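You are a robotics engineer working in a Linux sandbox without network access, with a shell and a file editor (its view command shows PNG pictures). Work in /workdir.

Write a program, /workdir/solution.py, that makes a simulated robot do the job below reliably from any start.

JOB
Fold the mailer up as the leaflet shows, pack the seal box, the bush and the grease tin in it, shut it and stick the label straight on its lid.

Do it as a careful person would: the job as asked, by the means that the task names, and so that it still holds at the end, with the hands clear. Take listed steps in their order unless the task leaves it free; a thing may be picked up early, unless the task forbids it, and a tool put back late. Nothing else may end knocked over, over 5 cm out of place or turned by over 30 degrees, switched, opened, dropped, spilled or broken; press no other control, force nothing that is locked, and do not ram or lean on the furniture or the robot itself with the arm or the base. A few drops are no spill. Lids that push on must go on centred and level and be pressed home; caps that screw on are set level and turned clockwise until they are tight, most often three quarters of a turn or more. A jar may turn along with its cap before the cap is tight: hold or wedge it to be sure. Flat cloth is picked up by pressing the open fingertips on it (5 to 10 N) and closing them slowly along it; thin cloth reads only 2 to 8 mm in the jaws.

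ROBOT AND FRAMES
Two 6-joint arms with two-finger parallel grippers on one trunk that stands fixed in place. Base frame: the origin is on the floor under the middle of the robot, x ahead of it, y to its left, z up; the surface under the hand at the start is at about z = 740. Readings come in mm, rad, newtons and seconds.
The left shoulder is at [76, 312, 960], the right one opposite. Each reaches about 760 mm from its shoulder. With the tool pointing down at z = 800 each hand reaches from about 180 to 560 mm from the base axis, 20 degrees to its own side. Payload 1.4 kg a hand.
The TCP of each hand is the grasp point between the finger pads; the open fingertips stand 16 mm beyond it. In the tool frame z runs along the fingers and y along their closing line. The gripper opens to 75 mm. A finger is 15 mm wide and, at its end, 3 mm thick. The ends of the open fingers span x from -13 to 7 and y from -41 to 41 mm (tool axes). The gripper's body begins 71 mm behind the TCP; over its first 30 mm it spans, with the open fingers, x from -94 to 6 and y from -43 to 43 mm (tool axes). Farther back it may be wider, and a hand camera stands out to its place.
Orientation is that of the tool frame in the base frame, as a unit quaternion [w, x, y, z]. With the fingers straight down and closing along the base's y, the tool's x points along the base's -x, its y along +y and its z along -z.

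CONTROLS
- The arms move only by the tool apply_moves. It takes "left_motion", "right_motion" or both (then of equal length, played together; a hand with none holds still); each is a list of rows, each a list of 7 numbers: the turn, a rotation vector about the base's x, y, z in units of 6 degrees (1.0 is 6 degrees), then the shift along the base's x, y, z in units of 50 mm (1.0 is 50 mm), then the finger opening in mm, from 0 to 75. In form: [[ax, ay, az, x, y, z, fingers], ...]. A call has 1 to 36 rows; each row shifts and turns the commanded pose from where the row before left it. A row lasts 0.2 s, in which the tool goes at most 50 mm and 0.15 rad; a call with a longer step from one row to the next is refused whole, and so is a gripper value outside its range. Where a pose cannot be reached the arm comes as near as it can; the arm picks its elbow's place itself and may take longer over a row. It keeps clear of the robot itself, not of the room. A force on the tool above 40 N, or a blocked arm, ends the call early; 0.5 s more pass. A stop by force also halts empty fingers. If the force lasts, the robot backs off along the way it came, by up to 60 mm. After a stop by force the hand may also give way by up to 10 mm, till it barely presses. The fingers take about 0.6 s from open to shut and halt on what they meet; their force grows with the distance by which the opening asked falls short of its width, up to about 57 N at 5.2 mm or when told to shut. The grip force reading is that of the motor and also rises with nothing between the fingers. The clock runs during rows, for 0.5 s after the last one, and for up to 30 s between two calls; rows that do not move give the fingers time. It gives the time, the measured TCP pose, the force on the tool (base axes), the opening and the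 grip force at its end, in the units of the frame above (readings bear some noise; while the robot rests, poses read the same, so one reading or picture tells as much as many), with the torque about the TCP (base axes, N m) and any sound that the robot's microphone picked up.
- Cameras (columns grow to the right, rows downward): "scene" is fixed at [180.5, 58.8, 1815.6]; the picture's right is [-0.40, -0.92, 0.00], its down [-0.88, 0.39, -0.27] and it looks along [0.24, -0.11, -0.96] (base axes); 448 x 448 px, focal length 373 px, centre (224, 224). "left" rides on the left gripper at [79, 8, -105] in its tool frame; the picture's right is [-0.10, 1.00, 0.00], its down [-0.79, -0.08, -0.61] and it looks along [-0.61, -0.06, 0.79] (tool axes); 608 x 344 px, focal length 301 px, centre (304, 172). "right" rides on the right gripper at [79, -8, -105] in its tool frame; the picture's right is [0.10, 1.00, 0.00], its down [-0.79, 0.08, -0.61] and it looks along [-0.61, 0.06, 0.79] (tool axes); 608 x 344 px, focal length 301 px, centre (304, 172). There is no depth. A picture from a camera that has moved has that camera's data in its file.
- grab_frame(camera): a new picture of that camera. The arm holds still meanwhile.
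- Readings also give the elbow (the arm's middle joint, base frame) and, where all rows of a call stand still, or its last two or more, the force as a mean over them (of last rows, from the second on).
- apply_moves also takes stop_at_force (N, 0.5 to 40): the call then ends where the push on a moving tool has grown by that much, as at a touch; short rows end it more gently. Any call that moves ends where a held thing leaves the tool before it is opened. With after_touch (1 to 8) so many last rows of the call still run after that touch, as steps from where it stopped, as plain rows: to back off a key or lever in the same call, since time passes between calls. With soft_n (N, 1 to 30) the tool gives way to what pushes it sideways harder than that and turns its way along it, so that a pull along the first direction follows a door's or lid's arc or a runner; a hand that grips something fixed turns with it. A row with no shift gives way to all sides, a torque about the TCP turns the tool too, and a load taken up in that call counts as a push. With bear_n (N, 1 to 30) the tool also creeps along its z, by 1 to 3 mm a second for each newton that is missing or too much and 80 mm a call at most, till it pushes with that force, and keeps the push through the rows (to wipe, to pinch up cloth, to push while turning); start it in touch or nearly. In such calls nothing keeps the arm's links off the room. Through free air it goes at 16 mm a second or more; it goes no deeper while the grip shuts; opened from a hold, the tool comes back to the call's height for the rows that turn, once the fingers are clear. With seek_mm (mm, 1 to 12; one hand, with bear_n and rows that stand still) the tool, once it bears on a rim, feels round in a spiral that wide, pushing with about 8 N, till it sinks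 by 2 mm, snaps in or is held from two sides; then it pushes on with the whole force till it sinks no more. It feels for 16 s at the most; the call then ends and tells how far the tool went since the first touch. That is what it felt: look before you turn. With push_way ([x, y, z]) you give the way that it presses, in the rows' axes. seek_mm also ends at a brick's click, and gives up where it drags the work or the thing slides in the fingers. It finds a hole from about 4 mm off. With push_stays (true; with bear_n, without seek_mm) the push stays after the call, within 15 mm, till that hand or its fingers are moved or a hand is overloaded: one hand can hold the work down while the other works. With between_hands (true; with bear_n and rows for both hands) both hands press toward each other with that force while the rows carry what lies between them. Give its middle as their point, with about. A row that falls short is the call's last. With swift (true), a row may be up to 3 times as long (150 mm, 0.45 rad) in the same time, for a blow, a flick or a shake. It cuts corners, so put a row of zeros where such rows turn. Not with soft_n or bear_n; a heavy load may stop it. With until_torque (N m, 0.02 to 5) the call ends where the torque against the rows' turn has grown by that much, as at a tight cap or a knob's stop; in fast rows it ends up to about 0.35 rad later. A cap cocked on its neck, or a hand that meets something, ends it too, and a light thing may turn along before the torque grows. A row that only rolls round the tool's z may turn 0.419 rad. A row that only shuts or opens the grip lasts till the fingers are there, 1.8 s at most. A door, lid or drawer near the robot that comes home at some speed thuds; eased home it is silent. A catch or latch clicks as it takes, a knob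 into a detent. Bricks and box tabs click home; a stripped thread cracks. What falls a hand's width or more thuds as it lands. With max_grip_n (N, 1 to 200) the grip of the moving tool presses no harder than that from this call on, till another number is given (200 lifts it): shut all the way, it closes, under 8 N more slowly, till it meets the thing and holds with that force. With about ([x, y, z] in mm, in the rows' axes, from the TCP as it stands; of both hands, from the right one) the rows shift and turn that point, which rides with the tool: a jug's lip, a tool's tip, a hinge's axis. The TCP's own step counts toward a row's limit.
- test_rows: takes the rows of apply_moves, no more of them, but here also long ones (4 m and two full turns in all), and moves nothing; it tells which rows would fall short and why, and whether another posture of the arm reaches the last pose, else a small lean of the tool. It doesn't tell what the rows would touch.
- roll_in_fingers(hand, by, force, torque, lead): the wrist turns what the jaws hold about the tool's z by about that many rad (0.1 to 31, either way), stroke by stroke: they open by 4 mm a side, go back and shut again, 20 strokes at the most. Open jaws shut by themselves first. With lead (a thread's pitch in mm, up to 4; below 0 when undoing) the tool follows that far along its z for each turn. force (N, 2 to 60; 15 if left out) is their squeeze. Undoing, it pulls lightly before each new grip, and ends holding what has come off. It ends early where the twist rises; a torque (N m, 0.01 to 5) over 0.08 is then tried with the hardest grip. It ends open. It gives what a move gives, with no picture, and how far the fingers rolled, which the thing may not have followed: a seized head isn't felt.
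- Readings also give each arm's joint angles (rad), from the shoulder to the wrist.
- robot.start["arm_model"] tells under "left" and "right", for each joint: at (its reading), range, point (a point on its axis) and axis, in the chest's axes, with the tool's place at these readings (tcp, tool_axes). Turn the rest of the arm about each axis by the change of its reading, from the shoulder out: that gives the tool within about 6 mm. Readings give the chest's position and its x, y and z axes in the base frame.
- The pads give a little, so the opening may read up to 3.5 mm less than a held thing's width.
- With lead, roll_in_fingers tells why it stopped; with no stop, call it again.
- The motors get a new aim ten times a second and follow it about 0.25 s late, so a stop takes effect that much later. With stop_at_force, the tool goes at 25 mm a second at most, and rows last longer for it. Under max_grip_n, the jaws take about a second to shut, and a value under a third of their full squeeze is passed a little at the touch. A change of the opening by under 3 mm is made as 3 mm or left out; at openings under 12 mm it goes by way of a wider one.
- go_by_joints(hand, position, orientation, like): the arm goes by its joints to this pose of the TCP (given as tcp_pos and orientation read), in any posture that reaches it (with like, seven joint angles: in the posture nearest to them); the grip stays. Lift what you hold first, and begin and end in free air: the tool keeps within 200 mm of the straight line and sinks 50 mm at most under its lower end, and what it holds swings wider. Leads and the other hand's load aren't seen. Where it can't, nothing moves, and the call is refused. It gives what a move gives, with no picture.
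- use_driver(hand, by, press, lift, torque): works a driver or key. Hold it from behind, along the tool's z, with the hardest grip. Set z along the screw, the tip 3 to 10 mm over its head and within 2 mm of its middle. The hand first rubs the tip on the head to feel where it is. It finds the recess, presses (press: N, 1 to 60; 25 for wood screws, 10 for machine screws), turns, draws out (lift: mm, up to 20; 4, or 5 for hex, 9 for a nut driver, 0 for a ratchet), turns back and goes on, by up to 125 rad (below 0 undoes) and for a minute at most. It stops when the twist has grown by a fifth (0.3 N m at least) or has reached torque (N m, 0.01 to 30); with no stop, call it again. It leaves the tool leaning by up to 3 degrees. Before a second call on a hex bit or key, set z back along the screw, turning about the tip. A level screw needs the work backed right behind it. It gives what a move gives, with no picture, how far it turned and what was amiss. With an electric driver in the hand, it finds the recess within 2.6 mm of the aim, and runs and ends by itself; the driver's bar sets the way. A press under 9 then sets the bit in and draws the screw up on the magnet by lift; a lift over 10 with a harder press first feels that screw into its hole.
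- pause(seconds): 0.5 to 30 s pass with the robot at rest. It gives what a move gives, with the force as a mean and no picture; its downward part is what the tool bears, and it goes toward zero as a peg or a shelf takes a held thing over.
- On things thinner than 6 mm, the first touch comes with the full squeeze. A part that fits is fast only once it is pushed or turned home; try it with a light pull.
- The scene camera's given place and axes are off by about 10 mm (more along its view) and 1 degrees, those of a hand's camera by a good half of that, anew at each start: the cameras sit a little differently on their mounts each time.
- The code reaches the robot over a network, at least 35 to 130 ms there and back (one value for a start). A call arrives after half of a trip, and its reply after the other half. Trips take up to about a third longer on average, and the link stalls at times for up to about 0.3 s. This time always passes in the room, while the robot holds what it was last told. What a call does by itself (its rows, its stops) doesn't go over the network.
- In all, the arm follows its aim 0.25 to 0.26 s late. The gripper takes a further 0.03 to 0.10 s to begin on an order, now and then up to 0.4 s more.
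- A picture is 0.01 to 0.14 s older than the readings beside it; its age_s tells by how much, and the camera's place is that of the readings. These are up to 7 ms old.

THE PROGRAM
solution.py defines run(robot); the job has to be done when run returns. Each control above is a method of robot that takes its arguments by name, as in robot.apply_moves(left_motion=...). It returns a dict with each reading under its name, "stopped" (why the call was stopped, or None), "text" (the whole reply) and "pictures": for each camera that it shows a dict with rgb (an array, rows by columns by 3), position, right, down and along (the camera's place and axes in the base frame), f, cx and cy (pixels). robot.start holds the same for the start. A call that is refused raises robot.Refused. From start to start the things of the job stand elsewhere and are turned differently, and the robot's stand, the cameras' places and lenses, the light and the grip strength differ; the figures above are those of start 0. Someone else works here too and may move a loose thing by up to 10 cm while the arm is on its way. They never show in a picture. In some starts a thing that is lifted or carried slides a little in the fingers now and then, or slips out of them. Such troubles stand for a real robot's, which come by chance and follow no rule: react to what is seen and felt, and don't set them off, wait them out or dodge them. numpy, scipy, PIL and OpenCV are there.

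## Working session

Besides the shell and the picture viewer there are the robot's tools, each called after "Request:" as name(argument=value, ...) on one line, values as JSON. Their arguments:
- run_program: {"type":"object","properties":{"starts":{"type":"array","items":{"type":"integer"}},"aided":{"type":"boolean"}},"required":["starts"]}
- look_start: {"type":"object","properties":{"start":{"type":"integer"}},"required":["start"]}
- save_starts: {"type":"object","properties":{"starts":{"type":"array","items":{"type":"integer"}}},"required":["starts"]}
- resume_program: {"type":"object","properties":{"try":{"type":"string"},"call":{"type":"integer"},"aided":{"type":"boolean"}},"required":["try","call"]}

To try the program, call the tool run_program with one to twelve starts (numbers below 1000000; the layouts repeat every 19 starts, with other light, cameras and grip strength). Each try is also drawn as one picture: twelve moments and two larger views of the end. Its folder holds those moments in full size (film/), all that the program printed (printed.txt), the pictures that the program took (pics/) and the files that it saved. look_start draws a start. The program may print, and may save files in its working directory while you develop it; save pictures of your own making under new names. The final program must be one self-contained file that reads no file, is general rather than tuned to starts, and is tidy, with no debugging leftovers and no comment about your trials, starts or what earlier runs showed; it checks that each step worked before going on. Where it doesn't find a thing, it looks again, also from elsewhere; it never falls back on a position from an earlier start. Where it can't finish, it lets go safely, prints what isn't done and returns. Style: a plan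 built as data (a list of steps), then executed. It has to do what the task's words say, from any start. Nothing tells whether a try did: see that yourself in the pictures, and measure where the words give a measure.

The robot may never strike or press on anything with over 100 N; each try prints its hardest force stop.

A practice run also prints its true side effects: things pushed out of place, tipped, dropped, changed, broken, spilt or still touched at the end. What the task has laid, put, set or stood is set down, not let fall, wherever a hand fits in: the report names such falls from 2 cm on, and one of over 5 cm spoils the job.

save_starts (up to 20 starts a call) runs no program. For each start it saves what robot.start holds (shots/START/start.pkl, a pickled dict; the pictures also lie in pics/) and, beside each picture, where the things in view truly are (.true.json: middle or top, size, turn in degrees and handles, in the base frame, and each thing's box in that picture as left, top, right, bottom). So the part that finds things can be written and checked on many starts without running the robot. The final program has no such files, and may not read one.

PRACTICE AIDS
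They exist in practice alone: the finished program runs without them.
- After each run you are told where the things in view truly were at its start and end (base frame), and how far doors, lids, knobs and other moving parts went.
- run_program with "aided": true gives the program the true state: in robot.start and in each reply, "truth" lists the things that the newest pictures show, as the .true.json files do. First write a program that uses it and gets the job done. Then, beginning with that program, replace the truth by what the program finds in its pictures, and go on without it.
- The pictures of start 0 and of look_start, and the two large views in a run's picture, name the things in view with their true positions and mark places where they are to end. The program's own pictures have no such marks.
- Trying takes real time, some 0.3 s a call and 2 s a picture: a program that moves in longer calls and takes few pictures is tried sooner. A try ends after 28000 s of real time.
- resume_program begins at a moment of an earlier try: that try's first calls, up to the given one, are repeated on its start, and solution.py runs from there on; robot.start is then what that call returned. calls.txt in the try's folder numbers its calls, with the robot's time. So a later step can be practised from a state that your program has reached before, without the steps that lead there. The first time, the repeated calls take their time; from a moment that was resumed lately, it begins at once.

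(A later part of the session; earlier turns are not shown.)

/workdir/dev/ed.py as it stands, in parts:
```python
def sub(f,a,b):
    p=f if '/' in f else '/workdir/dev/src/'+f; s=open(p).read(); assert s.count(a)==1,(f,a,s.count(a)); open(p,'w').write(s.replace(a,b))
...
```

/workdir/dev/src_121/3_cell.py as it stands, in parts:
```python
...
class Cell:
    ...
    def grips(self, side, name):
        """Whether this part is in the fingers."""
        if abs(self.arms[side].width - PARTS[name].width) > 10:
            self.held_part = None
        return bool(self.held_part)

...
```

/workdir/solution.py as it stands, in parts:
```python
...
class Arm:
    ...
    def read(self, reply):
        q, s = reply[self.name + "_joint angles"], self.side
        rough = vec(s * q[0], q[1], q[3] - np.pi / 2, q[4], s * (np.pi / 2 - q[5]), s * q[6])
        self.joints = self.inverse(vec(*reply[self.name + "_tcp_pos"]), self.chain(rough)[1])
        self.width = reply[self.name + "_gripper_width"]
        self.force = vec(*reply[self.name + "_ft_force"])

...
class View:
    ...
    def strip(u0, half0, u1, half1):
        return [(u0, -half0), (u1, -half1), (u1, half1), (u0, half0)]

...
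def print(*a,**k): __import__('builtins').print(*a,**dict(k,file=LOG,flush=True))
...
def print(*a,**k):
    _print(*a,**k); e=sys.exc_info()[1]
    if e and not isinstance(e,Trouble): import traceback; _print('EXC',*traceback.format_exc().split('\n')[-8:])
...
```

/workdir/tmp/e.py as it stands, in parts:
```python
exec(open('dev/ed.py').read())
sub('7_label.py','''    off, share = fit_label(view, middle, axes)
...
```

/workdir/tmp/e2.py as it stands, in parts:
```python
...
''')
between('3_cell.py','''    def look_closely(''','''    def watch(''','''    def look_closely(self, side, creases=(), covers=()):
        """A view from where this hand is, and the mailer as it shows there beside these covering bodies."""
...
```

```bash
cd /workdir && python3 - <<'EOF'
exec(open('dev/ed.py').read())
sub('3_cell.py','PARTS[name].width) > 10:','PARTS[name].width) > 12:')
EOF
cat dev/mk.sh; dev/mk.sh; python3 -m pyflakes solution.py 2>&1 | head -5; python3 - <<'EOF'
import ast,re,collections
s=open('/workdir/solution.py').read(); t=ast.parse(s); W=collections.Counter(re.findall(r'\w+',s))
names=set()
for n in ast.walk(t):
    if isinstance(n,(ast.FunctionDef,ast.ClassDef)): names.add(n.name)
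    if isinstance(n,ast.Name) and isinstance(n.ctx,ast.Store): names.add(n.id)
    if isinstance(n,ast.Attribute) and isinstance(n.ctx,ast.Store): names.add(n.attr)
    if isinstance(n,ast.alias): names.add(n.asname or n.name)
print('once',[n for n in names if W[n]==1])
for f in ast.walk(t):
    if isinstance(f,ast.FunctionDef):
        L={n.id for n in ast.walk(f) if isinstance(n,ast.Name) and isinstance(n.ctx,ast.Load)}; S={n.id for n in ast.walk(f) if isinstance(n,ast.Name) and isinstance(n.ctx,ast.Store)}|{a.arg for a in f.args.args}
        if S-L-{'_','self'}: print(f.name,S-L-{'_','self'})
L=s.split('\n'); print(len(L),collections.Counter(len(l)//5*5 for l in L if len(l)>120))
print([ (i+1) for i in range(len(L)-2) if not (L[i] or L[i+1] or L[i+2])])
print([(i+1,l[:60]) for i,l in enumerate(L) if re.match(r'(def |class |# --)',l) and (L[i-1] or L[i-2]) and not L[i-1].startswith(('@','#')) and not L[i-2].startswith('# --')])
for i,l in enumerate(L):
    if re.search(r'print\(|open\(|truth|debug|\btrial|TODO|\bstarts?\b.*\d',l) : print(i+1,l.strip()[:110])
EOF
```

```text
#!/bin/bash
cd /workdir; cat dev/src/*.py ${1:+dev/harness.py} "$@" > solution.py; python3 -m py_compile solution.py
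python3.13: No module named pyflakes
once ['run', 'on_plane']
move {'free', 'grip_force', 'by_joints', 'still'}
travel {'still'}
aim {'creases'}
watch {'ranges'}
grips {'side', 'name'}
clamps {'side', 'excess'}
2584 Counter({120: 26, 125: 13, 130: 7, 135: 1})
[775, 776]
[]
649 trial, poses = changed(x)
650 gaps = np.concatenate([((view.project(trial.points(numbers, flat), *pose) - found) * across).sum(1)
676 def merit(trial):
677 return cover(trial, views) / PIXELS_PER_POINT - surprise(trial, guess)
687 trial = mailer.changed(shift, {name: np.clip(mailer.folds[name] + turn, *ranges[name]) for name in names})
688 best, mailer = max((best, mailer), (merit(trial), trial), key=lambda entry: entry[0])
699 trials = [mailer.changed(folds={crease: angle}) for angle in np.arange(low, high + 1, 2.0)]
700 return max(trials, key=lambda trial: likeness(trial, guess, views, only))
1159 trial = copy(view)
1160 trial.hidden = view.hidden | view.covered(covers)
1161 mailer = refine(self.mailer, [trial], creases, reaches)
1162 fits.append((*support(mailer, [trial]), trial.place, trial.axes, mailer))
1225 stops = [start, end] + [way._replace(grip=min(start.grip, end.grip), pace=end.pace) for way in detours if arm.
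1270 mailer, parts = start.changed(x[36:]), [x[36:] / (50, 50, 20)]
1284 cell.mailer = start.changed(x[36:])
1396 entry = spatula(start, -25, 12)
1397 cell.move({side: [raised(entry, 50), entry, spatula(start, 25, 8)]})
1398 cell.move({side: [spatula(angle, min(56, 28 + 1.5 * (angle - start)), push=min(1.5, (angle - start) / 15))
1399 for angle in np.linspace(start, peak, 12)]})
1416 def sweep(cell, side, pusher, start, end, push, most, step=14):
1418 angle, last, stalls = start, start, 0
1455 entry = pusher(start, 14)
1458 cell.move({side: [pusher(angle, push=(angle - 40) / 40) for angle in np.linspace(start, 110, 9)]})
1469 bite = np.clip((58.5 * sind(start) - 4) / cosd(tilt), 3, 12)
1481 cell.move({side: [raised(pusher(start, 12), 70), raised(pusher(start, 12), 18, 20)]}, still=1)
1483 cell.move({side: [pusher(start, 12)._replace(pace=6), pusher(start)._replace(pace=6), pusher(start, push=3.5)]
1484 reached = sweep(cell, side, pusher, start, peak, 3.5, 7)
1503 standing = np.interp(angle, (start, start + 25, 100, 170), (frame.folds[wall], 83, 83, 62))
1508 entry = pusher(start, 12)
1511 reached = sweep(cell, side, pusher, start, peak, 1.2, 4, 22)
1564 start, told = vec(*(frame.folds[wall] for wall in walls)), vec(84.5, 84.5)
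1565 cell.move({side: [raised(presser(start), 8, 6)]}, free=True)
1566 cell.move({side: [presser(start)] + [presser(angles, force) for angles in np.linspace(start, told, 8)]})
1590 up = np.interp(angle, (start, max(start + 93 - outer, 125)), (outer, 92))
1598 return max(start, 8), pusher
1624 reached = sweep(cell, side, pusher, start, peak, 1, 4, 20)
1650 outside = frame.shifted(pusher(start, 14), 26, 0, 0)
1651 cell.move({side: [raised(outside, 45), outside, pusher(start, 14)]})
1652 sweep(cell, side, pusher, start, 215, 1, 4, 20)
1719 cell.travel({side: withdrawn(grasp(start), 60, 50)})
1720 cell.move({side: [grasp(start)._replace(grip=50)]})
1721 cell.move({side: [grasp(start)]}, still=5, grip_force=30)
1722 follow(cell, side, [grasp(angle) for angle in np.linspace(start, peak, 6)[[1, 2, 3, 4, 5, 5]]], 3)
1754 if start < 55:
1755 start = turn_over(cell, side, grasp, start, 112)
1756 entry, clear = way(start, gap=14), way(85, gap=10)
1759 follow(cell, side, [way(angle, push=1.2) for angle in np.linspace(start + 10, peak, 6)], 5, 16)
1769 start, upright = frame.folds["tuck flap"], 90 - frame.folds["back wall"]
1772 lid = np.interp(angle, (start, 60, peak), (frame.folds["lid"], upright - 5, upright - 47))
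1808 lid, start = frame.folds["lid"], min(frame.folds["tuck flap"], 99)
1810 cell.move({side: [way(lid, start, gap=12)]})
1811 follow(cell, side, [way(np.interp(tuck, (start, 100, bend), (lid, min(lid + 12, pinched), pinched)), tuck,
1812 push=1 + 0.06 * (min(tuck, 110) - start)) for tuck in np.linspace(start + 8, bend, 7)], 3, 25)
2139 fits = [(start, *fit_label(view, middle + start, axes)) for start in block((0, -16, 16), (0, -16, 16), (0,))]
2140 start, off, share = max(fits, key=lambda fit: fit[2] - 0.003 * norm(fit[0]))
2144 return label_goal(mailer) - start - off[:3] - (0, 0, LABEL_TWIST * (flip > 0))
2363 start, end = grasp(side, lean, 0), grasp(side, lean, share)
2367 cell.move({side: [start._replace(grip=0)]}, still=5, grip_force=25 if side in cell.mailer.walled else 15)
2391 start, end = presser(side, 0, *pose), presser(side, share, *pose)
2392 room = min(cell.room(side, start, end, raised(start, 60), raised(end, 60)), 2 * hand_gap(start, card),
2516 print(f"{title}: {trouble}")
2579 print(f"Stopped: {trouble}. Not done: {'; '.join(step.title for step in to_do)}.")
```

```bash
cd /workdir && cat dev/src/5_lid.py
```

```text
# ---------------------------------------------------------------- the lid

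def follow(cell, side, ways, most, grip_force=None):
    """Takes a hand through these poses against the card's spring, adding up to `most` of what force it lacks."""
    extra = np.zeros(3)
    for way in ways:
        cell.move({side: [way._replace(load=way.load + np.r_[extra, 0, 0, 0])]}, grip_force=grip_force)
        extra = extra + 0.8 * cell.arms[side].lacking_force()
        extra *= min(1, most / (norm(extra) + 1e-9))


def withdrawn(way, distance, grip=None):
    return Way(way.tip - distance * way.axes[:, 2], way.axes, way.grip if grip is None else grip, pace=30)


def anchor_grasp(frame, lean):
    return frame.way((87, -16, 44), attitude(-90, lean), 38, pace=15)


def anchor(cell, side):
    """Grips a side wall and presses it on the table. Returns the waypoints that leave it."""
    frame = cell.side(side)
    grasp = anchor_grasp(frame, 50)
    above = frame.shifted(grasp, 0, -20, 55)
    cell.travel({side: above})
    cell.move({side: [grasp]})
    cell.move({side: [grasp._replace(grip=0)]}, still=5, grip_force=25)
    cell.move({side: [grasp._replace(grip=0, load=np.r_[-16 * UP, 0, 0, 0])]})
    return [grasp._replace(grip=0)] + [grasp] * 3 + [above]


def turn_over(cell, side, grasp, start, peak):
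    """Grips a flap and turns it about its crease; `grasp` gives the hand's pose for an angle. Returns its rest."""
    rest = 0.5 * peak + 9
    cell.travel({side: withdrawn(grasp(start), 60, 50)})
    cell.move({side: [grasp(start)._replace(grip=50)]})
    cell.move({side: [grasp(start)]}, still=5, grip_force=30)
    follow(cell, side, [grasp(angle) for angle in np.linspace(start, peak, 6)[[1, 2, 3, 4, 5, 5]]], 3)
    dwell(cell, side, 5)
    cell.move({side: [grasp(angle) for angle in np.linspace(peak - 10, rest, 3)]})
    cell.move({side: [grasp(rest)._replace(grip=40)] * 3 + [withdrawn(grasp(rest), 65, 40)]}, grip_force=200)
    return rest


def pincher(frame, flap, u, v, axes, angle, lid=None, gap=0, push=0, slack=0):
    """The pose in which one fingertip holds a flap of the lid at this angle while the other finger backs the lid."""
    folds, across = {flap: angle, "lid": frame.folds["lid"] if lid is None else lid}, -axes[:, 1]
    point, inward = frame.spot(flap, u, v, folds)
    point = point - inward * (gap + CARD / 2 + 7 * abs(inward @ axes[:, 0]) + 3 * max(0, -inward @ across))
    corner, lid_inward = frame.spot("lid", min(u, 80), min(v, 218.3), folds)
    grip = max((corner - point) @ across,
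               ((corner - point) @ lid_inward - 7 * abs(lid_inward @ axes[:, 0])) / (across @ lid_inward))
    grip += CARD / 2 + gap / 2 + slack
    return frame.way(point, axes, np.clip(grip, 14, 75), 1, push * (inward - (inward @ across) * across), 10)


def crease_wing(cell, side, peak=158, v=176, lean=58):
    frame = cell.side(side)
    start = frame.folds["lid wing"]

    def grasp(angle):
        point = frame.spot("lid wing", 106, 180, {"lid wing": angle})[0]
        return frame.way(point, rx(frame.folds["back wall"] + frame.folds["lid"] - 90) @ rz(-angle) @ attitude(0, 48), 0, pace=18)

    def way(angle, **options):
        return pincher(frame, "lid wing", 115, v, attitude(0, lean), angle,
                       slack=np.interp(angle, (85, 115), (10, 0)), **options)

    leave = anchor(cell, -side)
    if start < 55:
        start = turn_over(cell, side, grasp, start, 112)
    entry, clear = way(start, gap=14), way(85, gap=10)
    cell.travel({side: withdrawn(entry, 30)})
    cell.move({side: [entry]})
    follow(cell, side, [way(angle, push=1.2) for angle in np.linspace(start + 10, peak, 6)], 5, 16)
    dwell(cell, side, 5)
    cell.move({side: [way(angle) for angle in np.linspace(peak - 8, 85, 5)] + [clear, withdrawn(clear, 40)]},
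              grip_force=200)
    cell.move({-side: leave}, grip_force=200)


def crease_tuck(cell, side, peak=120):
    """Bends the tuck flap forward as far as the wrist goes, leaning the lid back to add to it."""
    frame = cell.side(side)
    start, upright = frame.folds["tuck flap"], 90 - frame.folds["back wall"]

    def grasp(angle):
        lid = np.interp(angle, (start, 60, peak), (frame.folds["lid"], upright - 5, upright - 47))
        point = frame.spot("tuck flap", 5, 247, {"tuck flap": angle, "lid": lid})[0]
        return frame.way(point, rx(angle + lid - upright) @ attitude(0, 44), 0, pace=18)

    leave = anchor(cell, -side)
    turn_over(cell, side, grasp, start, peak)
    cell.move({-side: leave}, grip_force=200)


def lead_lid(cell, side, bend=128):
    """Pinches the tuck flap against the lid and leads it in behind the front wall. Returns the mailer's side as seen."""
    frame = cell.side(side)
    upright = 90 - frame.folds["back wall"]

    def way(lid, tuck=bend, **options):
        roll = max(min(lid - upright - 31, 38), np.interp(tuck, (70, 115), (-4, -23)))
        return pincher(frame, "tuck flap", 20, 255, rx(roll) @ attitude(0, 53), tuck, lid,
                       slack=np.interp(tuck, (103, 123), (22, 0)), **options)

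    def leading(lid):
        return way(lid)._replace(load=np.r_[2.5 * frame.turn @ frame.spot("lid", 0, 180, {"lid": lid})[1], 0, 0, 0])

    def closing(first):
        lid, origin, back = first, frame.origin, frame.turn[:, 1]
        for end in first + 6, 71, 75, 79:
            yield from map(leading, [*np.arange(lid + 8, end - 3, 8), end, end])
            seen = cell.watch({"lid": end - 4, "tuck flap": bend}, {"lid": (first - 15, end + 10), "tuck flap": (95, 145)})
            lid, frame.origin = seen.folds["lid"], origin + back * ((seen.origin - cell.mailer.origin) @ back)
            if lid > 65:
                return
        cell.move({side: [way(45), way(first), way(first, 80, gap=12)]}, grip_force=200)
        raise Trouble("the lid sticks half way")

    leave = anchor(cell, -side) if frame.folds["lid"] < 20 else [cell.arms[-side].goal]
    cell.travel({side: withdrawn(way(frame.folds["lid"], frame.folds["tuck flap"], gap=18), 45)}, still=1)
    frame = cell.aim(side, ["lid", "tuck flap"])
    lid, start = frame.folds["lid"], min(frame.folds["tuck flap"], 99)
    pinched = max(upright + 5, lid - 10)
    cell.move({side: [way(lid, start, gap=12)]})
    follow(cell, side, [way(np.interp(tuck, (start, 100, bend), (lid, min(lid + 12, pinched), pinched)), tuck,
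                            push=1 + 0.06 * (min(tuck, 110) - start)) for tuck in np.linspace(start + 8, bend, 7)], 3, 25)
    if cell.clamps(side, 4):
        follow(cell, side, [way(pinched)._replace(grip=way(pinched).grip + play) for play in (16, 16, 8, 0)], 4, 25)
    if cell.clamps(side, 9):
        raise Trouble("the finger has slipped off the tuck flap")
    cell.move({side: [way(pinched)]})
    cell.move({-side: leave}, grip_force=200)
    cell.travel({-side: cell.abreast(-side)})
    follow(cell, side, closing(pinched), 6.5, 25)
    return frame


def shut_lid(cell, side):
    """Leads the tuck flap in, unless it is in already, and presses the lid home."""
    tucked = cell.mailer.folds["lid"] > 72
    frame = cell.side(side) if tucked else lead_lid(cell, side)

    def presser(lid, grip, push, roll=6):
        point, inward = frame.spot("lid", 20, 180, {"lid": lid})
        return frame.way(point - 5.5 * inward, rx(roll) @ attitude(0, 53), grip, -1, push * inward, 6)

    if tucked:
        cell.travel({side: raised(presser(76, 62, 0), 30)})
    else:
        cell.move({side: [presser(73, 44, 3, 22), presser(76, 62, 3.5)]}, grip_force=200)
    cell.move({side: [presser(82, 62, 4), presser(91, 62, 6), presser(92, 62, 12)]}, still=15)
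    let_go(cell, side)


def lid_shut(cell):
    """Whether the views bear out a level lid better than one that stands proud."""
    if cell.mailer.folds["lid"] < 80:
        return False
    _, mailer, views = settle(cell.mailer, cell.views, {})
    level, proud = (mailer.changed(folds={"lid": angle}) for angle in (90, 82))
    return likeness(level, level, views) > likeness(proud, proud, views)
```

```bash
cd /workdir && grep -n -B1 -A5 "def on_plane" dev/src/2_see.py; grep -ln on_plane dev/*.py; cat > tmp/wrap.py <<'EOF'
import ast,glob,tokenize,io,re
def wrap(src):
    for _ in range(80):
        L=src.split('\n'); toks=list(tokenize.generate_tokens(io.StringIO(src).readline)); stack=[]; C={}; fs=0
        for k,t in enumerate(toks):
            fs+=(tokenize.tok_name[t.type]=='FSTRING_START')-(tokenize.tok_name[t.type]=='FSTRING_END')
            if fs: continue
            r,c=t.start
            if stack and len(L[r-1] if r<=len(L) else '')>120 and toks[k-1].end[0]==r:
                bonus={'for':25,'if':12,'and':14,'or':14,'else':10,'+':2,'|':2,'&':2}.get(t.string, 8 if toks[k-1].string==',' else None)
                if bonus is not None and c<=121 and stack[-1]+len(L[r-1])-c<=120 and c>stack[-1]+15:
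                    C.setdefault(r,[]).append((bonus-40*len(stack)+c*0.2-20*(len(L[r-1])-c<12),c,stack[-1]))
            if t.type==tokenize.OP and t.string in '([{': stack.append(t.end[1])
            if t.type==tokenize.OP and t.string in ')]}': stack.pop()
        if not C: return src
        r=min(C); _,c,ind=max(C[r]); new=[L[r-1][:c].rstrip(),' '*ind+L[r-1][c:]]; print('   …'+new[0][-34:],'⏎',new[1].strip()[:40]); L[r-1:r]=new; src='\n'.join(L)
for f in sorted(glob.glob('dev/src/*.py')):
    s=open(f).read(); s=re.sub(r'\btrial(s?)\b',r'candidate\1',s); n=wrap(s); assert ast.dump(ast.parse(n))==ast.dump(ast.parse(s)); open(f,'w').write(n)
EOF
grep -c "candidate" dev/src/*.py | grep -v ":0"; cp -r dev/src dev/src_122pre; python3 tmp/wrap.py; awk 'length>120{print FILENAME":"FNR": "$0}' dev/src/*.py | cut -c9-
```

```text
77-
78:    def on_plane(self, pixels, height):
79-        rays = self.rays(np.asarray(pixels, float).reshape(-1, 2))
80-        return self.place + rays * ((height - self.place[2]) / np.minimum(rays[:, 2:], -1e-3))
81-
82-    @cached_property
83-    def blueness(self):
   …[(0, 235, 850), (128, 365, 1020)], ⏎ [(0, -365, 850), (128, -235, 1020)])
   …anes[:, 3]).max(1).min(initial=50) ⏎ for planes in hand_planes(round(way.grip
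   …     return [side for side in NAME ⏎ if all(abs(self.folds[name] - angle) < 2
   …folds[name] + turn, *ranges[name]) ⏎ for name in names})
   …  return support(mailer, views, 2, ⏎ only) @ (1, -0.65) + cover(mailer, views
   … {name: a for side in guess.walled ⏎ for name, a in rolled_in(side).items()}
   …image, np.nan).astype(np.float32), ⏎ lens @ view.axes.T @ plane,
   …4].copy() for mask in masks(view)] ⏎ for view in views])
   …n paths.items()}, "limit" in fault ⏎ and stop[2], fault)
   …5, max(old[name] + 6, angle + 15)) ⏎ for name, angle in dict(creases).items()
   …er.folds.items() if name in ranges ⏎ or angle > 3}
   …, 120, 30)) for guess in guesses], ⏎ views, ranges)
   …Way(tcp + axes @ TIP, axes, 75))), ⏎ 2 * (trunk_gap(links) - LINK_OFF_TRUNK)]
   …[a] + (joints[b] - joints[a]) * k, ⏎ stops[a].grip + (stops[b].grip - stops[a
   ….way(point, attitude(head, 25), 0) ⏎ for point, head in (((215, -35, 135), -9
   …, frame.shifted(way, 80, -20, 30), ⏎ frame.shifted(way, 0, -60, 30)]
   …rt.grip, end.grip), pace=end.pace) ⏎ for way in detours if arm.room(way) > 4]
   …ached - 6, min(rest, reached - 6), ⏎ 6)] + [pusher(min(rest, reached - 6), ga
   …8, 28, -50), (125, -120, 30, -40), ⏎ (170, -108, 30, -22)]),
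   …attitude(180, -46), max(grip, 13), ⏎ force=-UP * push, pace=6)
   …35, 270), (0, 70, 70, 33, 10)), 1, ⏎ inward * push, 14)
   …(wall_grasp(holder, wall), -5, 8), ⏎ wall_grasp(holder, 87, push=14)]})
   …0) @ rz(-angle) @ attitude(0, 48), ⏎ 0, pace=18)
   …lid": end - 4, "tuck flap": bend}, ⏎ {"lid": (first - 15, end + 10), "tuck fl
   ….linspace(start + 8, bend, 7)], 3, ⏎ 25)
   …, np.full(len(points), TABLE + z)] ⏎ for z in np.linspace(4, top, 2 + int(top
   …[:2]) < 25 and (name != "seal box" ⏎ or abs(wrap(seen[2] - place[2], 180)) < 
   … range(-525, 526, 150), (TABLE,)), ⏎ key=lambda spot: norm((spot - last)[:2])
   … + axes @ (40, 0, -160), axes, 75) ⏎ for heading in np.roll((180, 140, 220, 1
   …FEEDER_HEIGHT), rz(cell.label[2]), ⏎ any_height=True)
   …arms_gap({LEFT: way}) - 12, 16))}, ⏎ still=1)
   …orm(low[:, :2] / (150, 100)) > 1], ⏎ thinned(told[(told[:, 2] > 36) & (told[:
   … share))[-8:] for side in NAME))), ⏎ key=merit)
   …or k in (0, 0.3, 0.6, 0.85, 1, 1)] ⏎ for side, (_, share, pose) in zip(NAME, 
   …ad + np.r_[drags[side], 0, 0, 0])] ⏎ for side, path in paths.items()})
   …r, wing = (f"{NAME[side]} {panel}" ⏎ for panel in ("outer wall", "wall top", 
   …rn [fold(f"raise the {outer}", 35, ⏎ {outer: 50, top: 8, inner: 1, wing: 0, "
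   …{inner} in", roll_side, [(side,)], ⏎ {**rolled_in(side), wing: 0, "front wall
   …eft lid wing": 5}, lift_back_wall, ⏎ EITHER[::-1]),
   …led, most_shift=40, most_turn=20), ⏎ sketch_label),
3_cell.py:98:         Card that slips from between the fingers only delays them, and a hand that presses too hard presses anew with less.
3_cell.py:183:         """Finds the mailer anew. It may have been shifted by this much and its creases turned to these angles, or not."""
3_cell.py:220:         """The mailer as both cameras show it from where they are, with these creases near the guess or within ranges."""
5_lid.py:101:     """Pinches the tuck flap against the lid and leads it in behind the front wall. Returns the mailer's side as seen."""
7_label.py:32:     """The flattest grasp of a label at this place that the arm has room for, the more after failures, after its merit."""
7_label.py:45:     """The grasp that best suits both the feeder, with these points beside it, and one of the goals, rather the first."""
8_place.py:169:     """Drags the mailer along the table under the fingertips of both hands, as far as they reach. Returns about how far."""
```

```bash
cd /workdir; wc -l dev/src/*.py; cat dev/mk.sh; cat dev/ed.py; awk 'length>120{print FILENAME": "FNR": "$0}' dev/src/*.py
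```

```text
   338 dev/src/1_arm.py
   444 dev/src/2_see.py
   179 dev/src/2_things.py
   393 dev/src/3_cell.py
   350 dev/src/4_fold.py
   168 dev/src/5_lid.py
   184 dev/src/6_pack.py
   181 dev/src/7_label.py
   239 dev/src/8_place.py
   147 dev/src/9_plan.py
  2623 total
#!/bin/bash
cd /workdir; cat dev/src/*.py ${1:+dev/harness.py} "$@" > solution.py; python3 -m py_compile solution.py
def sub(f,a,b):
    p=f if '/' in f else '/workdir/dev/src/'+f; s=open(p).read(); assert s.count(a)==1,(f,a,s.count(a)); open(p,'w').write(s.replace(a,b))
def between(f,a,b,new):
    p=f if '/' in f else '/workdir/dev/src/'+f; s=open(p).read(); i=s.index(a); j=s.index(b,i+1) if b else len(s); open(p,'w').write(s[:i]+new+s[j:])
dev/src/3_cell.py: 98:         Card that slips from between the fingers only delays them, and a hand that presses too hard presses anew with less.
dev/src/3_cell.py: 183:         """Finds the mailer anew. It may have been shifted by this much and its creases turned to these angles, or not."""
dev/src/3_cell.py: 220:         """The mailer as both cameras show it from where they are, with these creases near the guess or within ranges."""
dev/src/5_lid.py: 101:     """Pinches the tuck flap against the lid and leads it in behind the front wall. Returns the mailer's side as seen."""
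dev/src/7_label.py: 32:     """The flattest grasp of a label at this place that the arm has room for, the more after failures, after its merit."""
dev/src/7_label.py: 45:     """The grasp that best suits both the feeder, with these points beside it, and one of the goals, rather the first."""
dev/src/8_place.py: 169:     """Drags the mailer along the table under the fingertips of both hands, as far as they reach. Returns about how far."""
```

```bash
cd /workdir; diff -r dev/src_122pre dev/src | head -400
```

```text
diff -r dev/src_122pre/1_arm.py dev/src/1_arm.py
118c118,119
< TRUNK_ZONES = vec([(0, -440, 787), (164, 440, 858)], [(0, 235, 850), (128, 365, 1020)], [(0, -365, 850), (128, -235, 1020)])
---
> TRUNK_ZONES = vec([(0, -440, 787), (164, 440, 858)], [(0, 235, 850), (128, 365, 1020)],
>                   [(0, -365, 850), (128, -235, 1020)])
157c158,159
<     return min((local @ planes[:, :3].T + planes[:, 3]).max(1).min(initial=50) for planes in hand_planes(round(way.grip)))
---
>     return min((local @ planes[:, :3].T + planes[:, 3]).max(1).min(initial=50)
>                for planes in hand_planes(round(way.grip)))
diff -r dev/src_122pre/2_see.py dev/src/2_see.py
197c197,198
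<         return [side for side in NAME if all(abs(self.folds[name] - angle) < 25 for name, angle in rolled_in(side).items())]
---
>         return [side for side in NAME
>                 if all(abs(self.folds[name] - angle) < 25 for name, angle in rolled_in(side).items())]
313,314c314,315
<             trial, poses = changed(x)
<             gaps = np.concatenate([((view.project(trial.points(numbers, flat), *pose) - found) * across).sum(1)
---
>             candidate, poses = changed(x)
>             gaps = np.concatenate([((view.project(candidate.points(numbers, flat), *pose) - found) * across).sum(1)
340,341c341,342
<     def merit(trial):
<         return cover(trial, views) / PIXELS_PER_POINT - surprise(trial, guess)
---
>     def merit(candidate):
>         return cover(candidate, views) / PIXELS_PER_POINT - surprise(candidate, guess)
351,352c352,354
<                 trial = mailer.changed(shift, {name: np.clip(mailer.folds[name] + turn, *ranges[name]) for name in names})
<                 best, mailer = max((best, mailer), (merit(trial), trial), key=lambda entry: entry[0])
---
>                 candidate = mailer.changed(shift, {name: np.clip(mailer.folds[name] + turn, *ranges[name])
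>                                                    for name in names})
>                 best, mailer = max((best, mailer), (merit(candidate), candidate), key=lambda entry: entry[0])
357c359,360
<     return support(mailer, views, 2, only) @ (1, -0.65) + cover(mailer, views) / PIXELS_PER_POINT - surprise(mailer, guess)
---
>     return support(mailer, views, 2,
>                    only) @ (1, -0.65) + cover(mailer, views) / PIXELS_PER_POINT - surprise(mailer, guess)
363,364c366,367
<     trials = [mailer.changed(folds={crease: angle}) for angle in np.arange(low, high + 1, 2.0)]
<     return max(trials, key=lambda trial: likeness(trial, guess, views, only))
---
>     candidates = [mailer.changed(folds={crease: angle}) for angle in np.arange(low, high + 1, 2.0)]
>     return max(candidates, key=lambda candidate: likeness(candidate, guess, views, only))
372c375,376
<     views, fast = [copy(view) for view in views], {name: a for side in guess.walled for name, a in rolled_in(side).items()}
---
>     views, fast = [copy(view) for view in views], {name: a for side in guess.walled
>                                                    for name, a in rolled_in(side).items()}
diff -r dev/src_122pre/2_things.py dev/src/2_things.py
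28c28,29
<     return cv2.warpPerspective(np.where(steep & ~view.hidden, image, np.nan).astype(np.float32), lens @ view.axes.T @ plane,
---
>     return cv2.warpPerspective(np.where(steep & ~view.hidden, image, np.nan).astype(np.float32),
>                                lens @ view.axes.T @ plane,
94c95,96
<     plans = np.array([[from_above(view, mask, FEEDER_HEIGHT)[::4, ::4].copy() for mask in masks(view)] for view in views])
---
>     plans = np.array([[from_above(view, mask, FEEDER_HEIGHT)[::4, ::4].copy() for mask in masks(view)]
>                       for view in views])
diff -r dev/src_122pre/3_cell.py dev/src/3_cell.py
109c109,110
<         self.press_anew({side: path[:int(stop[1])][-1] for side, path in paths.items()}, "limit" in fault and stop[2], fault)
---
>         self.press_anew({side: path[:int(stop[1])][-1] for side, path in paths.items()}, "limit" in fault
>                         and stop[2], fault)
189c190,191
<         ranges = {name: (min(old[name], angle) - 15, max(old[name] + 6, angle + 15)) for name, angle in dict(creases).items()}
---
>         ranges = {name: (min(old[name], angle) - 15, max(old[name] + 6, angle + 15))
>                   for name, angle in dict(creases).items()}
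196,197c198,201
<             ranges = {name: (min(angle - 6, -15), 115) for name, angle in mailer.folds.items() if name in ranges or angle > 3}
<             mailer, share = track(guesses + [search_place(guess, wide, (120, 120, 30)) for guess in guesses], views, ranges)
---
>             ranges = {name: (min(angle - 6, -15), 115) for name, angle in mailer.folds.items() if name in ranges
>                       or angle > 3}
>             mailer, share = track(guesses + [search_place(guess, wide, (120, 120, 30)) for guess in guesses],
>                                   views, ranges)
206,209c210,213
<             trial = copy(view)
<             trial.hidden = view.hidden | view.covered(covers)
<             mailer = refine(self.mailer, [trial], creases, reaches)
<             fits.append((*support(mailer, [trial]), trial.place, trial.axes, mailer))
---
>             candidate = copy(view)
>             candidate.hidden = view.hidden | view.covered(covers)
>             mailer = refine(self.mailer, [candidate], creases, reaches)
>             fits.append((*support(mailer, [candidate]), candidate.place, candidate.axes, mailer))
258c262,263
<                      4 * trunk_gap(hand_points(Way(tcp + axes @ TIP, axes, 75))), 2 * (trunk_gap(links) - LINK_OFF_TRUNK)]
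---
>                      4 * trunk_gap(hand_points(Way(tcp + axes @ TIP, axes, 75))),
>                      2 * (trunk_gap(links) - LINK_OFF_TRUNK)]
263c268,269
<         gaps = vec(*(clearances(joints[a] + (joints[b] - joints[a]) * k, stops[a].grip + (stops[b].grip - stops[a].grip) * k)
---
>         gaps = vec(*(clearances(joints[a] + (joints[b] - joints[a]) * k,
>                                 stops[a].grip + (stops[b].grip - stops[a].grip) * k)
269c275,276
<     detours = [frame.way(point, attitude(head, 25), 0) for point, head in (((215, -35, 135), -90), ((190, -90, 240), -35))]
---
>     detours = [frame.way(point, attitude(head, 25), 0)
>                for point, head in (((215, -35, 135), -90), ((190, -90, 240), -35))]
271,272c278,281
<         detours += [raised(way, 60), raised(way, 150), withdrawn(way, 70), frame.shifted(way, 80, -20, 30), frame.shifted(way, 0, -60, 30)]
<     stops = [start, end] + [way._replace(grip=min(start.grip, end.grip), pace=end.pace) for way in detours if arm.room(way) > 4]
---
>         detours += [raised(way, 60), raised(way, 150), withdrawn(way, 70), frame.shifted(way, 80, -20, 30),
>                     frame.shifted(way, 0, -60, 30)]
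>     stops = [start, end] + [way._replace(grip=min(start.grip, end.grip), pace=end.pace)
>                             for way in detours if arm.room(way) > 4]
diff -r dev/src_122pre/4_fold.py dev/src/4_fold.py
101c101,102
<     return [pusher(angle) for angle in np.linspace(reached - 6, min(rest, reached - 6), 6)] + [pusher(min(rest, reached - 6), gap)]
---
>     return [pusher(angle) for angle in np.linspace(reached - 6, min(rest, reached - 6),
>                                                    6)] + [pusher(min(rest, reached - 6), gap)]
154c155,156
< EAR_SWEEPS = {"back": (1, [(0, -78, 5, -50), (50, -105, 12, -50), (100, -118, 28, -50), (125, -120, 30, -40), (170, -108, 30, -22)]),
---
> EAR_SWEEPS = {"back": (1, [(0, -78, 5, -50), (50, -105, 12, -50), (100, -118, 28, -50), (125, -120, 30, -40),
>                            (170, -108, 30, -22)]),
221c223,224
<         return frame.way(now.mean(0) + (-13, 0, 5), rx(roll) @ attitude(180, -46), max(grip, 13), force=-UP * push, pace=6)
---
>         return frame.way(now.mean(0) + (-13, 0, 5), rx(roll) @ attitude(180, -46), max(grip, 13),
>                          force=-UP * push, pace=6)
259c262,263
<         return frame.way(point, axes, np.interp(angle, (110, 175, 200, 235, 270), (0, 70, 70, 33, 10)), 1, inward * push, 14)
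---
>         return frame.way(point, axes, np.interp(angle, (110, 175, 200, 235, 270), (0, 70, 70, 33, 10)), 1,
>                          inward * push, 14)
286c290,291
<     cell.move({-side: [wall_grasp(holder, wall, tilt=8), raised(wall_grasp(holder, wall), -5, 8), wall_grasp(holder, 87, push=14)]})
---
>     cell.move({-side: [wall_grasp(holder, wall, tilt=8), raised(wall_grasp(holder, wall), -5, 8),
>                        wall_grasp(holder, 87, push=14)]})
diff -r dev/src_122pre/5_lid.py dev/src/5_lid.py
65c65,66
<         return frame.way(point, rx(frame.folds["back wall"] + frame.folds["lid"] - 90) @ rz(-angle) @ attitude(0, 48), 0, pace=18)
---
>         return frame.way(point, rx(frame.folds["back wall"] + frame.folds["lid"] - 90) @ rz(-angle) @ attitude(0, 48),
>                          0, pace=18)
116c117,118
<             seen = cell.watch({"lid": end - 4, "tuck flap": bend}, {"lid": (first - 15, end + 10), "tuck flap": (95, 145)})
---
>             seen = cell.watch({"lid": end - 4, "tuck flap": bend},
>                               {"lid": (first - 15, end + 10), "tuck flap": (95, 145)})
130c132,133
<                             push=1 + 0.06 * (min(tuck, 110) - start)) for tuck in np.linspace(start + 8, bend, 7)], 3, 25)
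---
>                             push=1 + 0.06 * (min(tuck, 110) - start)) for tuck in np.linspace(start + 8, bend, 7)], 3,
>            25)
diff -r dev/src_122pre/6_pack.py dev/src/6_pack.py
6c6,7
<     return np.concatenate([np.c_[points, np.full(len(points), TABLE + z)] for z in np.linspace(4, top, 2 + int(top) // 25)])
---
>     return np.concatenate([np.c_[points, np.full(len(points), TABLE + z)]
>                            for z in np.linspace(4, top, 2 + int(top) // 25)])
59c60,61
<     return seen is not None and norm(seen[:2] - place[:2]) < 25 and (name != "seal box" or abs(wrap(seen[2] - place[2], 180)) < 12)
---
>     return seen is not None and norm(seen[:2] - place[:2]) < 25 and (name != "seal box"
>                                                                      or abs(wrap(seen[2] - place[2], 180)) < 12)
65c67,68
<     for spot in sorted(block(range(270, 571, 100), range(-525, 526, 150), (TABLE,)), key=lambda spot: norm((spot - last)[:2])):
---
>     for spot in sorted(block(range(270, 571, 100), range(-525, 526, 150), (TABLE,)),
>                        key=lambda spot: norm((spot - last)[:2])):
67c70,71
<         ways = [Way(spot + axes @ (40, 0, -160), axes, 75) for heading in np.roll((180, 140, 220, 100, 260), -len(cell.failures))
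---
>         ways = [Way(spot + axes @ (40, 0, -160), axes, 75)
>                 for heading in np.roll((180, 140, 220, 100, 260), -len(cell.failures))
diff -r dev/src_122pre/7_label.py dev/src/7_label.py
82c82,83
<     off, share = fit_label(cell.view(RIGHT), vec(*cell.label[:2], TABLE + FEEDER_HEIGHT), rz(cell.label[2]), any_height=True)
---
>     off, share = fit_label(cell.view(RIGHT), vec(*cell.label[:2], TABLE + FEEDER_HEIGHT), rz(cell.label[2]),
>                            any_height=True)
102c103,104
<     cell.travel({LEFT: max(ways, key=lambda way: min(cell.room(LEFT, way), cell.arms_gap({LEFT: way}) - 12, 16))}, still=1)
---
>     cell.travel({LEFT: max(ways, key=lambda way: min(cell.room(LEFT, way), cell.arms_gap({LEFT: way}) - 12, 16))},
>                 still=1)
diff -r dev/src_122pre/8_place.py dev/src/8_place.py
74c74,75
<         self.space = np.r_[low[norm(low[:, :2] / (150, 100)) > 1], thinned(told[(told[:, 2] > 36) & (told[:, 1] < -90)], 1)]
---
>         self.space = np.r_[low[norm(low[:, :2] / (150, 100)) > 1],
>                            thinned(told[(told[:, 2] > 36) & (told[:, 1] < -90)], 1)]
194,195c195,198
<     pair = max((pair for share in (0.4, 1) for pair in product(*(sorted(options(side, share))[-8:] for side in NAME))), key=merit)
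<     paths = {side: [presser(side, share * k, *pose) for k in (0, 0.3, 0.6, 0.85, 1, 1)] for side, (_, share, pose) in zip(NAME, pair)}
---
>     pair = max((pair for share in (0.4, 1) for pair in product(*(sorted(options(side, share))[-8:] for side in NAME))),
>                key=merit)
>     paths = {side: [presser(side, share * k, *pose) for k in (0, 0.3, 0.6, 0.85, 1, 1)]
>              for side, (_, share, pose) in zip(NAME, pair)}
201c204,205
<         cell.move({side: [path[k]._replace(load=path[k].load + np.r_[drags[side], 0, 0, 0])] for side, path in paths.items()})
---
>         cell.move({side: [path[k]._replace(load=path[k].load + np.r_[drags[side], 0, 0, 0])]
>                    for side, path in paths.items()})
diff -r dev/src_122pre/9_plan.py dev/src/9_plan.py
23,24c23,26
<     outer, top, inner, wing = (f"{NAME[side]} {panel}" for panel in ("outer wall", "wall top", "inner wall", "lid wing"))
<     return [fold(f"raise the {outer}", 35, {outer: 50, top: 8, inner: 1, wing: 0, "front wall": 72 if side == RIGHT else 88},
---
>     outer, top, inner, wing = (f"{NAME[side]} {panel}"
>                                for panel in ("outer wall", "wall top", "inner wall", "lid wing"))
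>     return [fold(f"raise the {outer}", 35,
>                  {outer: 50, top: 8, inner: 1, wing: 0, "front wall": 72 if side == RIGHT else 88},
26c28,29
<             Step(f"roll the {inner} in", roll_side, [(side,)], {**rolled_in(side), wing: 0, "front wall": 88, "back wall": 88},
---
>             Step(f"roll the {inner} in", roll_side, [(side,)],
>                  {**rolled_in(side), wing: 0, "front wall": 88, "back wall": 88},
33c36,37
<     fold("lift the back wall", 32, {"back wall": 40, "right lid wing": 5, "left lid wing": 5}, lift_back_wall, EITHER[::-1]),
---
>     fold("lift the back wall", 32, {"back wall": 40, "right lid wing": 5, "left lid wing": 5}, lift_back_wall,
>          EITHER[::-1]),
46c50,51
<     Step("lay the label on the lid", bring_label, [()], {}, partial(labelled, most_shift=40, most_turn=20), sketch_label),
---
>     Step("lay the label on the lid", bring_label, [()], {}, partial(labelled, most_shift=40, most_turn=20),
>          sketch_label),
```

```bash
cd /workdir/dev/src; sed -n 60,90p 2_see.py; echo ----; sed -n 355,382p 2_see.py; echo ---; tail -5 2_see.py | cat -A | cut -c1-80; head -6 2_things.py | cat -A | cut -c1-80; sed -n 22,33p 2_things.py; echo ---; sed -n 94,125p 3_cell.py; echo ...; sed -n 181,225p 3_cell.py
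```

```text
    def covered(self, bodies):
        """Where these convex bodies show in the picture, with a margin."""
        mask = np.zeros(self.rgb.shape[:2], np.uint8)
        for corners in bodies:
            between = filled(corners, 5)
            ahead = between[(between - self.place) @ self.axes[:, 2] > 15]
            if len(ahead) > 2:
                cv2.fillConvexPoly(mask, cv2.convexHull(self.project(ahead).astype(np.int32)), 1)
        return cv2.dilate(mask, np.ones((13, 13), np.uint8)) > 0

    def project(self, points, place=None, axes=None):
        local = (points - (self.place if place is None else place)) @ (self.axes if axes is None else axes)
        return local[..., :2] / np.maximum(local[..., 2:], 1) * self.focal + self.centre

    def rays(self, pixels):
        return unit(np.c_[(pixels - self.centre) / self.focal, np.ones(len(pixels))] @ self.axes.T)

    def on_plane(self, pixels, height):
        rays = self.rays(np.asarray(pixels, float).reshape(-1, 2))
        return self.place + rays * ((height - self.place[2]) / np.minimum(rays[:, 2:], -1e-3))

    @cached_property
    def blueness(self):
        """How much blue exceeds red, and where the picture has the card's colour (nan if hidden)."""
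        red, green, blue = np.moveaxis(self.rgb.astype(np.float32), 2, 0)
        excess = blue - red
        card = (excess > 0.2 * (blue + red) + 4) & (green - red > 0.2 * excess)
        return np.where(self.hidden, np.nan, excess), np.where(self.hidden, np.nan, card)

    @cached_property
----
    return mailer


def likeness(mailer, guess, views, only=slice(None)):
    return support(mailer, views, 2,
                   only) @ (1, -0.65) + cover(mailer, views) / PIXELS_PER_POINT - surprise(mailer, guess)


def scan_crease(mailer, guess, views, crease, low, high):
    """Tries a crease over its range and keeps the angle that the views bear out best."""
    only = np.isin(BORDER_PANEL, carried_by(crease))
    candidates = [mailer.changed(folds={crease: angle}) for angle in np.arange(low, high + 1, 2.0)]
    return max(candidates, key=lambda candidate: likeness(candidate, guess, views, only))


def settle(guess, views, ranges):
    """Fits a guess at the mailer to the views. Returns its likeness, the mailer and the views with their new poses.

    The creases named in `ranges` may be anywhere within them, and other bent ones may have sprung back a little.
    """
    views, fast = [copy(view) for view in views], {name: a for side in guess.walled
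                                                   for name, a in rolled_in(side).items()}
    fast.update({f"{name} lid wing": 90 for name in NAME.values() if guess.folds["lid"] > 72})
    bent = {name: (min(a, 0.75 * a) - 6, max(a, 0.75 * a) + 6) for name, a in guess.folds.items() if abs(a) > 3}
    ranges = {name: ranges.get(name) or bent[name] for name in PANELS
              if name in {**bent, **ranges} and name not in fast and not name.endswith("top")}
    guess = guess.changed(folds=fast)
    mailer = refine(climb(guess, views, ranges), views, list(ranges), (6, 3))
---
        x = least_squares(lambda x: np.r_[((project(points, x) - found) * across
                          x, loss="soft_l1", f_scale=reach / 4).x$
    return points[good], found[good], across[good]$
$
$
$
$
# ---------------------------------------------------------------- the parts, th
$
# A part: the test for its colour, the height and size of what has that colour, 
# and its place in the mailer with the hand's lean there.$

def from_above(view, image, height):
    """An image of this view laid on a level plane, at 1 px per mm with x to the right; nan where it is not seen."""
    lens = np.array([[view.focal, 0, view.centre[0]], [0, view.focal, view.centre[1]], [0, 0, 1]])
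    plane = np.c_[np.eye(3)[:, :2], vec(*MAP_CORNER, TABLE + height) - view.place]
    steep = view.rays(np.indices(image.shape)[::-1].reshape(2, -1).T)[:, 2].reshape(image.shape) < -0.3
    return cv2.warpPerspective(np.where(steep & ~view.hidden, image, np.nan).astype(np.float32),
                               lens @ view.axes.T @ plane,
                               MAP_SIZE, flags=cv2.INTER_LINEAR | cv2.WARP_INVERSE_MAP, borderValue=np.nan)


def disc(size):
---

    def play(self, paths, options):
        """Plays samples and tells how many were done.

        Card that slips from between the fingers only delays them, and a hand that presses too hard presses anew with less.
        """
        fault = self.send({NAME[side] + "_motion": [self.arms[side].row(*row) for row in path]
                           for side, path in paths.items()}, options)
        if not fault:
            return 36
        stop = re.search(r"row (\d+) \((\w+) hand\).*(left the tool|passed its limit)", fault)
        if not stop:
            for side in NAME if "blocked" in fault else paths:
                self.arms[side].restart()
            raise Trouble(fault)
        self.press_anew({side: path[:int(stop[1])][-1] for side, path in paths.items()}, "limit" in fault
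                        and stop[2], fault)
        return int(stop[1])

    def press_anew(self, samples, overloaded, fault):
        """After a stop has made both hands go slack: winds them up again, one that was overloaded less."""
        goals = {side: arm.goal for side, arm in self.arms.items()}
        samples = {side: samples.get(side, (arm.aim, arm.goal.grip, arm.load)) for side, arm in self.arms.items()}
        self.take(self.robot.pause(seconds=0.8))
        for side, arm in self.arms.items():
            arm.restart()
            if arm.name == overloaded:
                arm.most_force = 0.8 * min(arm.most_force, norm(samples[side][2][:3]))
        if min(arm.most_force for arm in self.arms.values()) < 4.2:
            raise Trouble(fault)
        self.play({side: [(joints, grip, load * share) for share in np.linspace(0, 1, 8)]
                   for side, (joints, grip, load) in samples.items()}, {})
...

    def look(self, creases=(), shift=0):
        """Finds the mailer anew. It may have been shifted by this much and its creases turned to these angles, or not."""
        before, self.mailer = self.mailer, self.mailer.changed(shift)
        self.home()
        views = [self.view(side) for side in NAME]
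        self.travel({side: self.abreast(side) for side in NAME})
        views += [self.view(side) for side in NAME]
        old = before.folds
        ranges = {name: (min(old[name], angle) - 15, max(old[name] + 6, angle + 15))
                  for name, angle in dict(creases).items()}
        guesses = [before.changed(shift, creases), before]
        guesses += [guess.changed(folds={"floor": guess.folds["back wall"]})
                    for guess in guesses if 3 < guess.folds["back wall"] < 25]
        mailer, share = track(guesses, views, ranges)
        if share < 0.83:
            wide = views + [self.scene_view()]
            ranges = {name: (min(angle - 6, -15), 115) for name, angle in mailer.folds.items() if name in ranges
                      or angle > 3}
            mailer, share = track(guesses + [search_place(guess, wide, (120, 120, 30)) for guess in guesses],
                                  views, ranges)
        if share < 0.4:
            raise Trouble("the mailer is not to be made out")
        self.mailer, self.views = mailer.changed(folds={"floor": 0}), views

    def look_closely(self, side, creases=(), covers=()):
        """A view from where this hand is, and the mailer as it shows there beside these covering bodies."""
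        view, fits = self.view(side), []
        for reaches in (8, 4, 3), (24, 12, 6, 3):
            candidate = copy(view)
            candidate.hidden = view.hidden | view.covered(covers)
            mailer = refine(self.mailer, [candidate], creases, reaches)
            fits.append((*support(mailer, [candidate]), candidate.place, candidate.axes, mailer))
        found, sought, view.place, view.axes, mailer = max(fits, key=lambda fit: fit[0])
        if found < 0.5 * sought - 15:
            raise Trouble("the mailer is not where it was")
        return view, mailer

    def watch(self, folds, ranges=None):
        """The mailer as both cameras show it from where they are, with these creases near the guess or within ranges."""
        guess, views = self.mailer.changed(folds=folds), [self.view(side) for side in NAME]
        return track([guess], views, ranges)[0] if ranges else refine(guess, views, list(folds), (12, 6, 3))

    def aim(self, side, creases=()):
        """Looks from close by. Returns the mailer's side, shifted by what this hand is off by here."""
```

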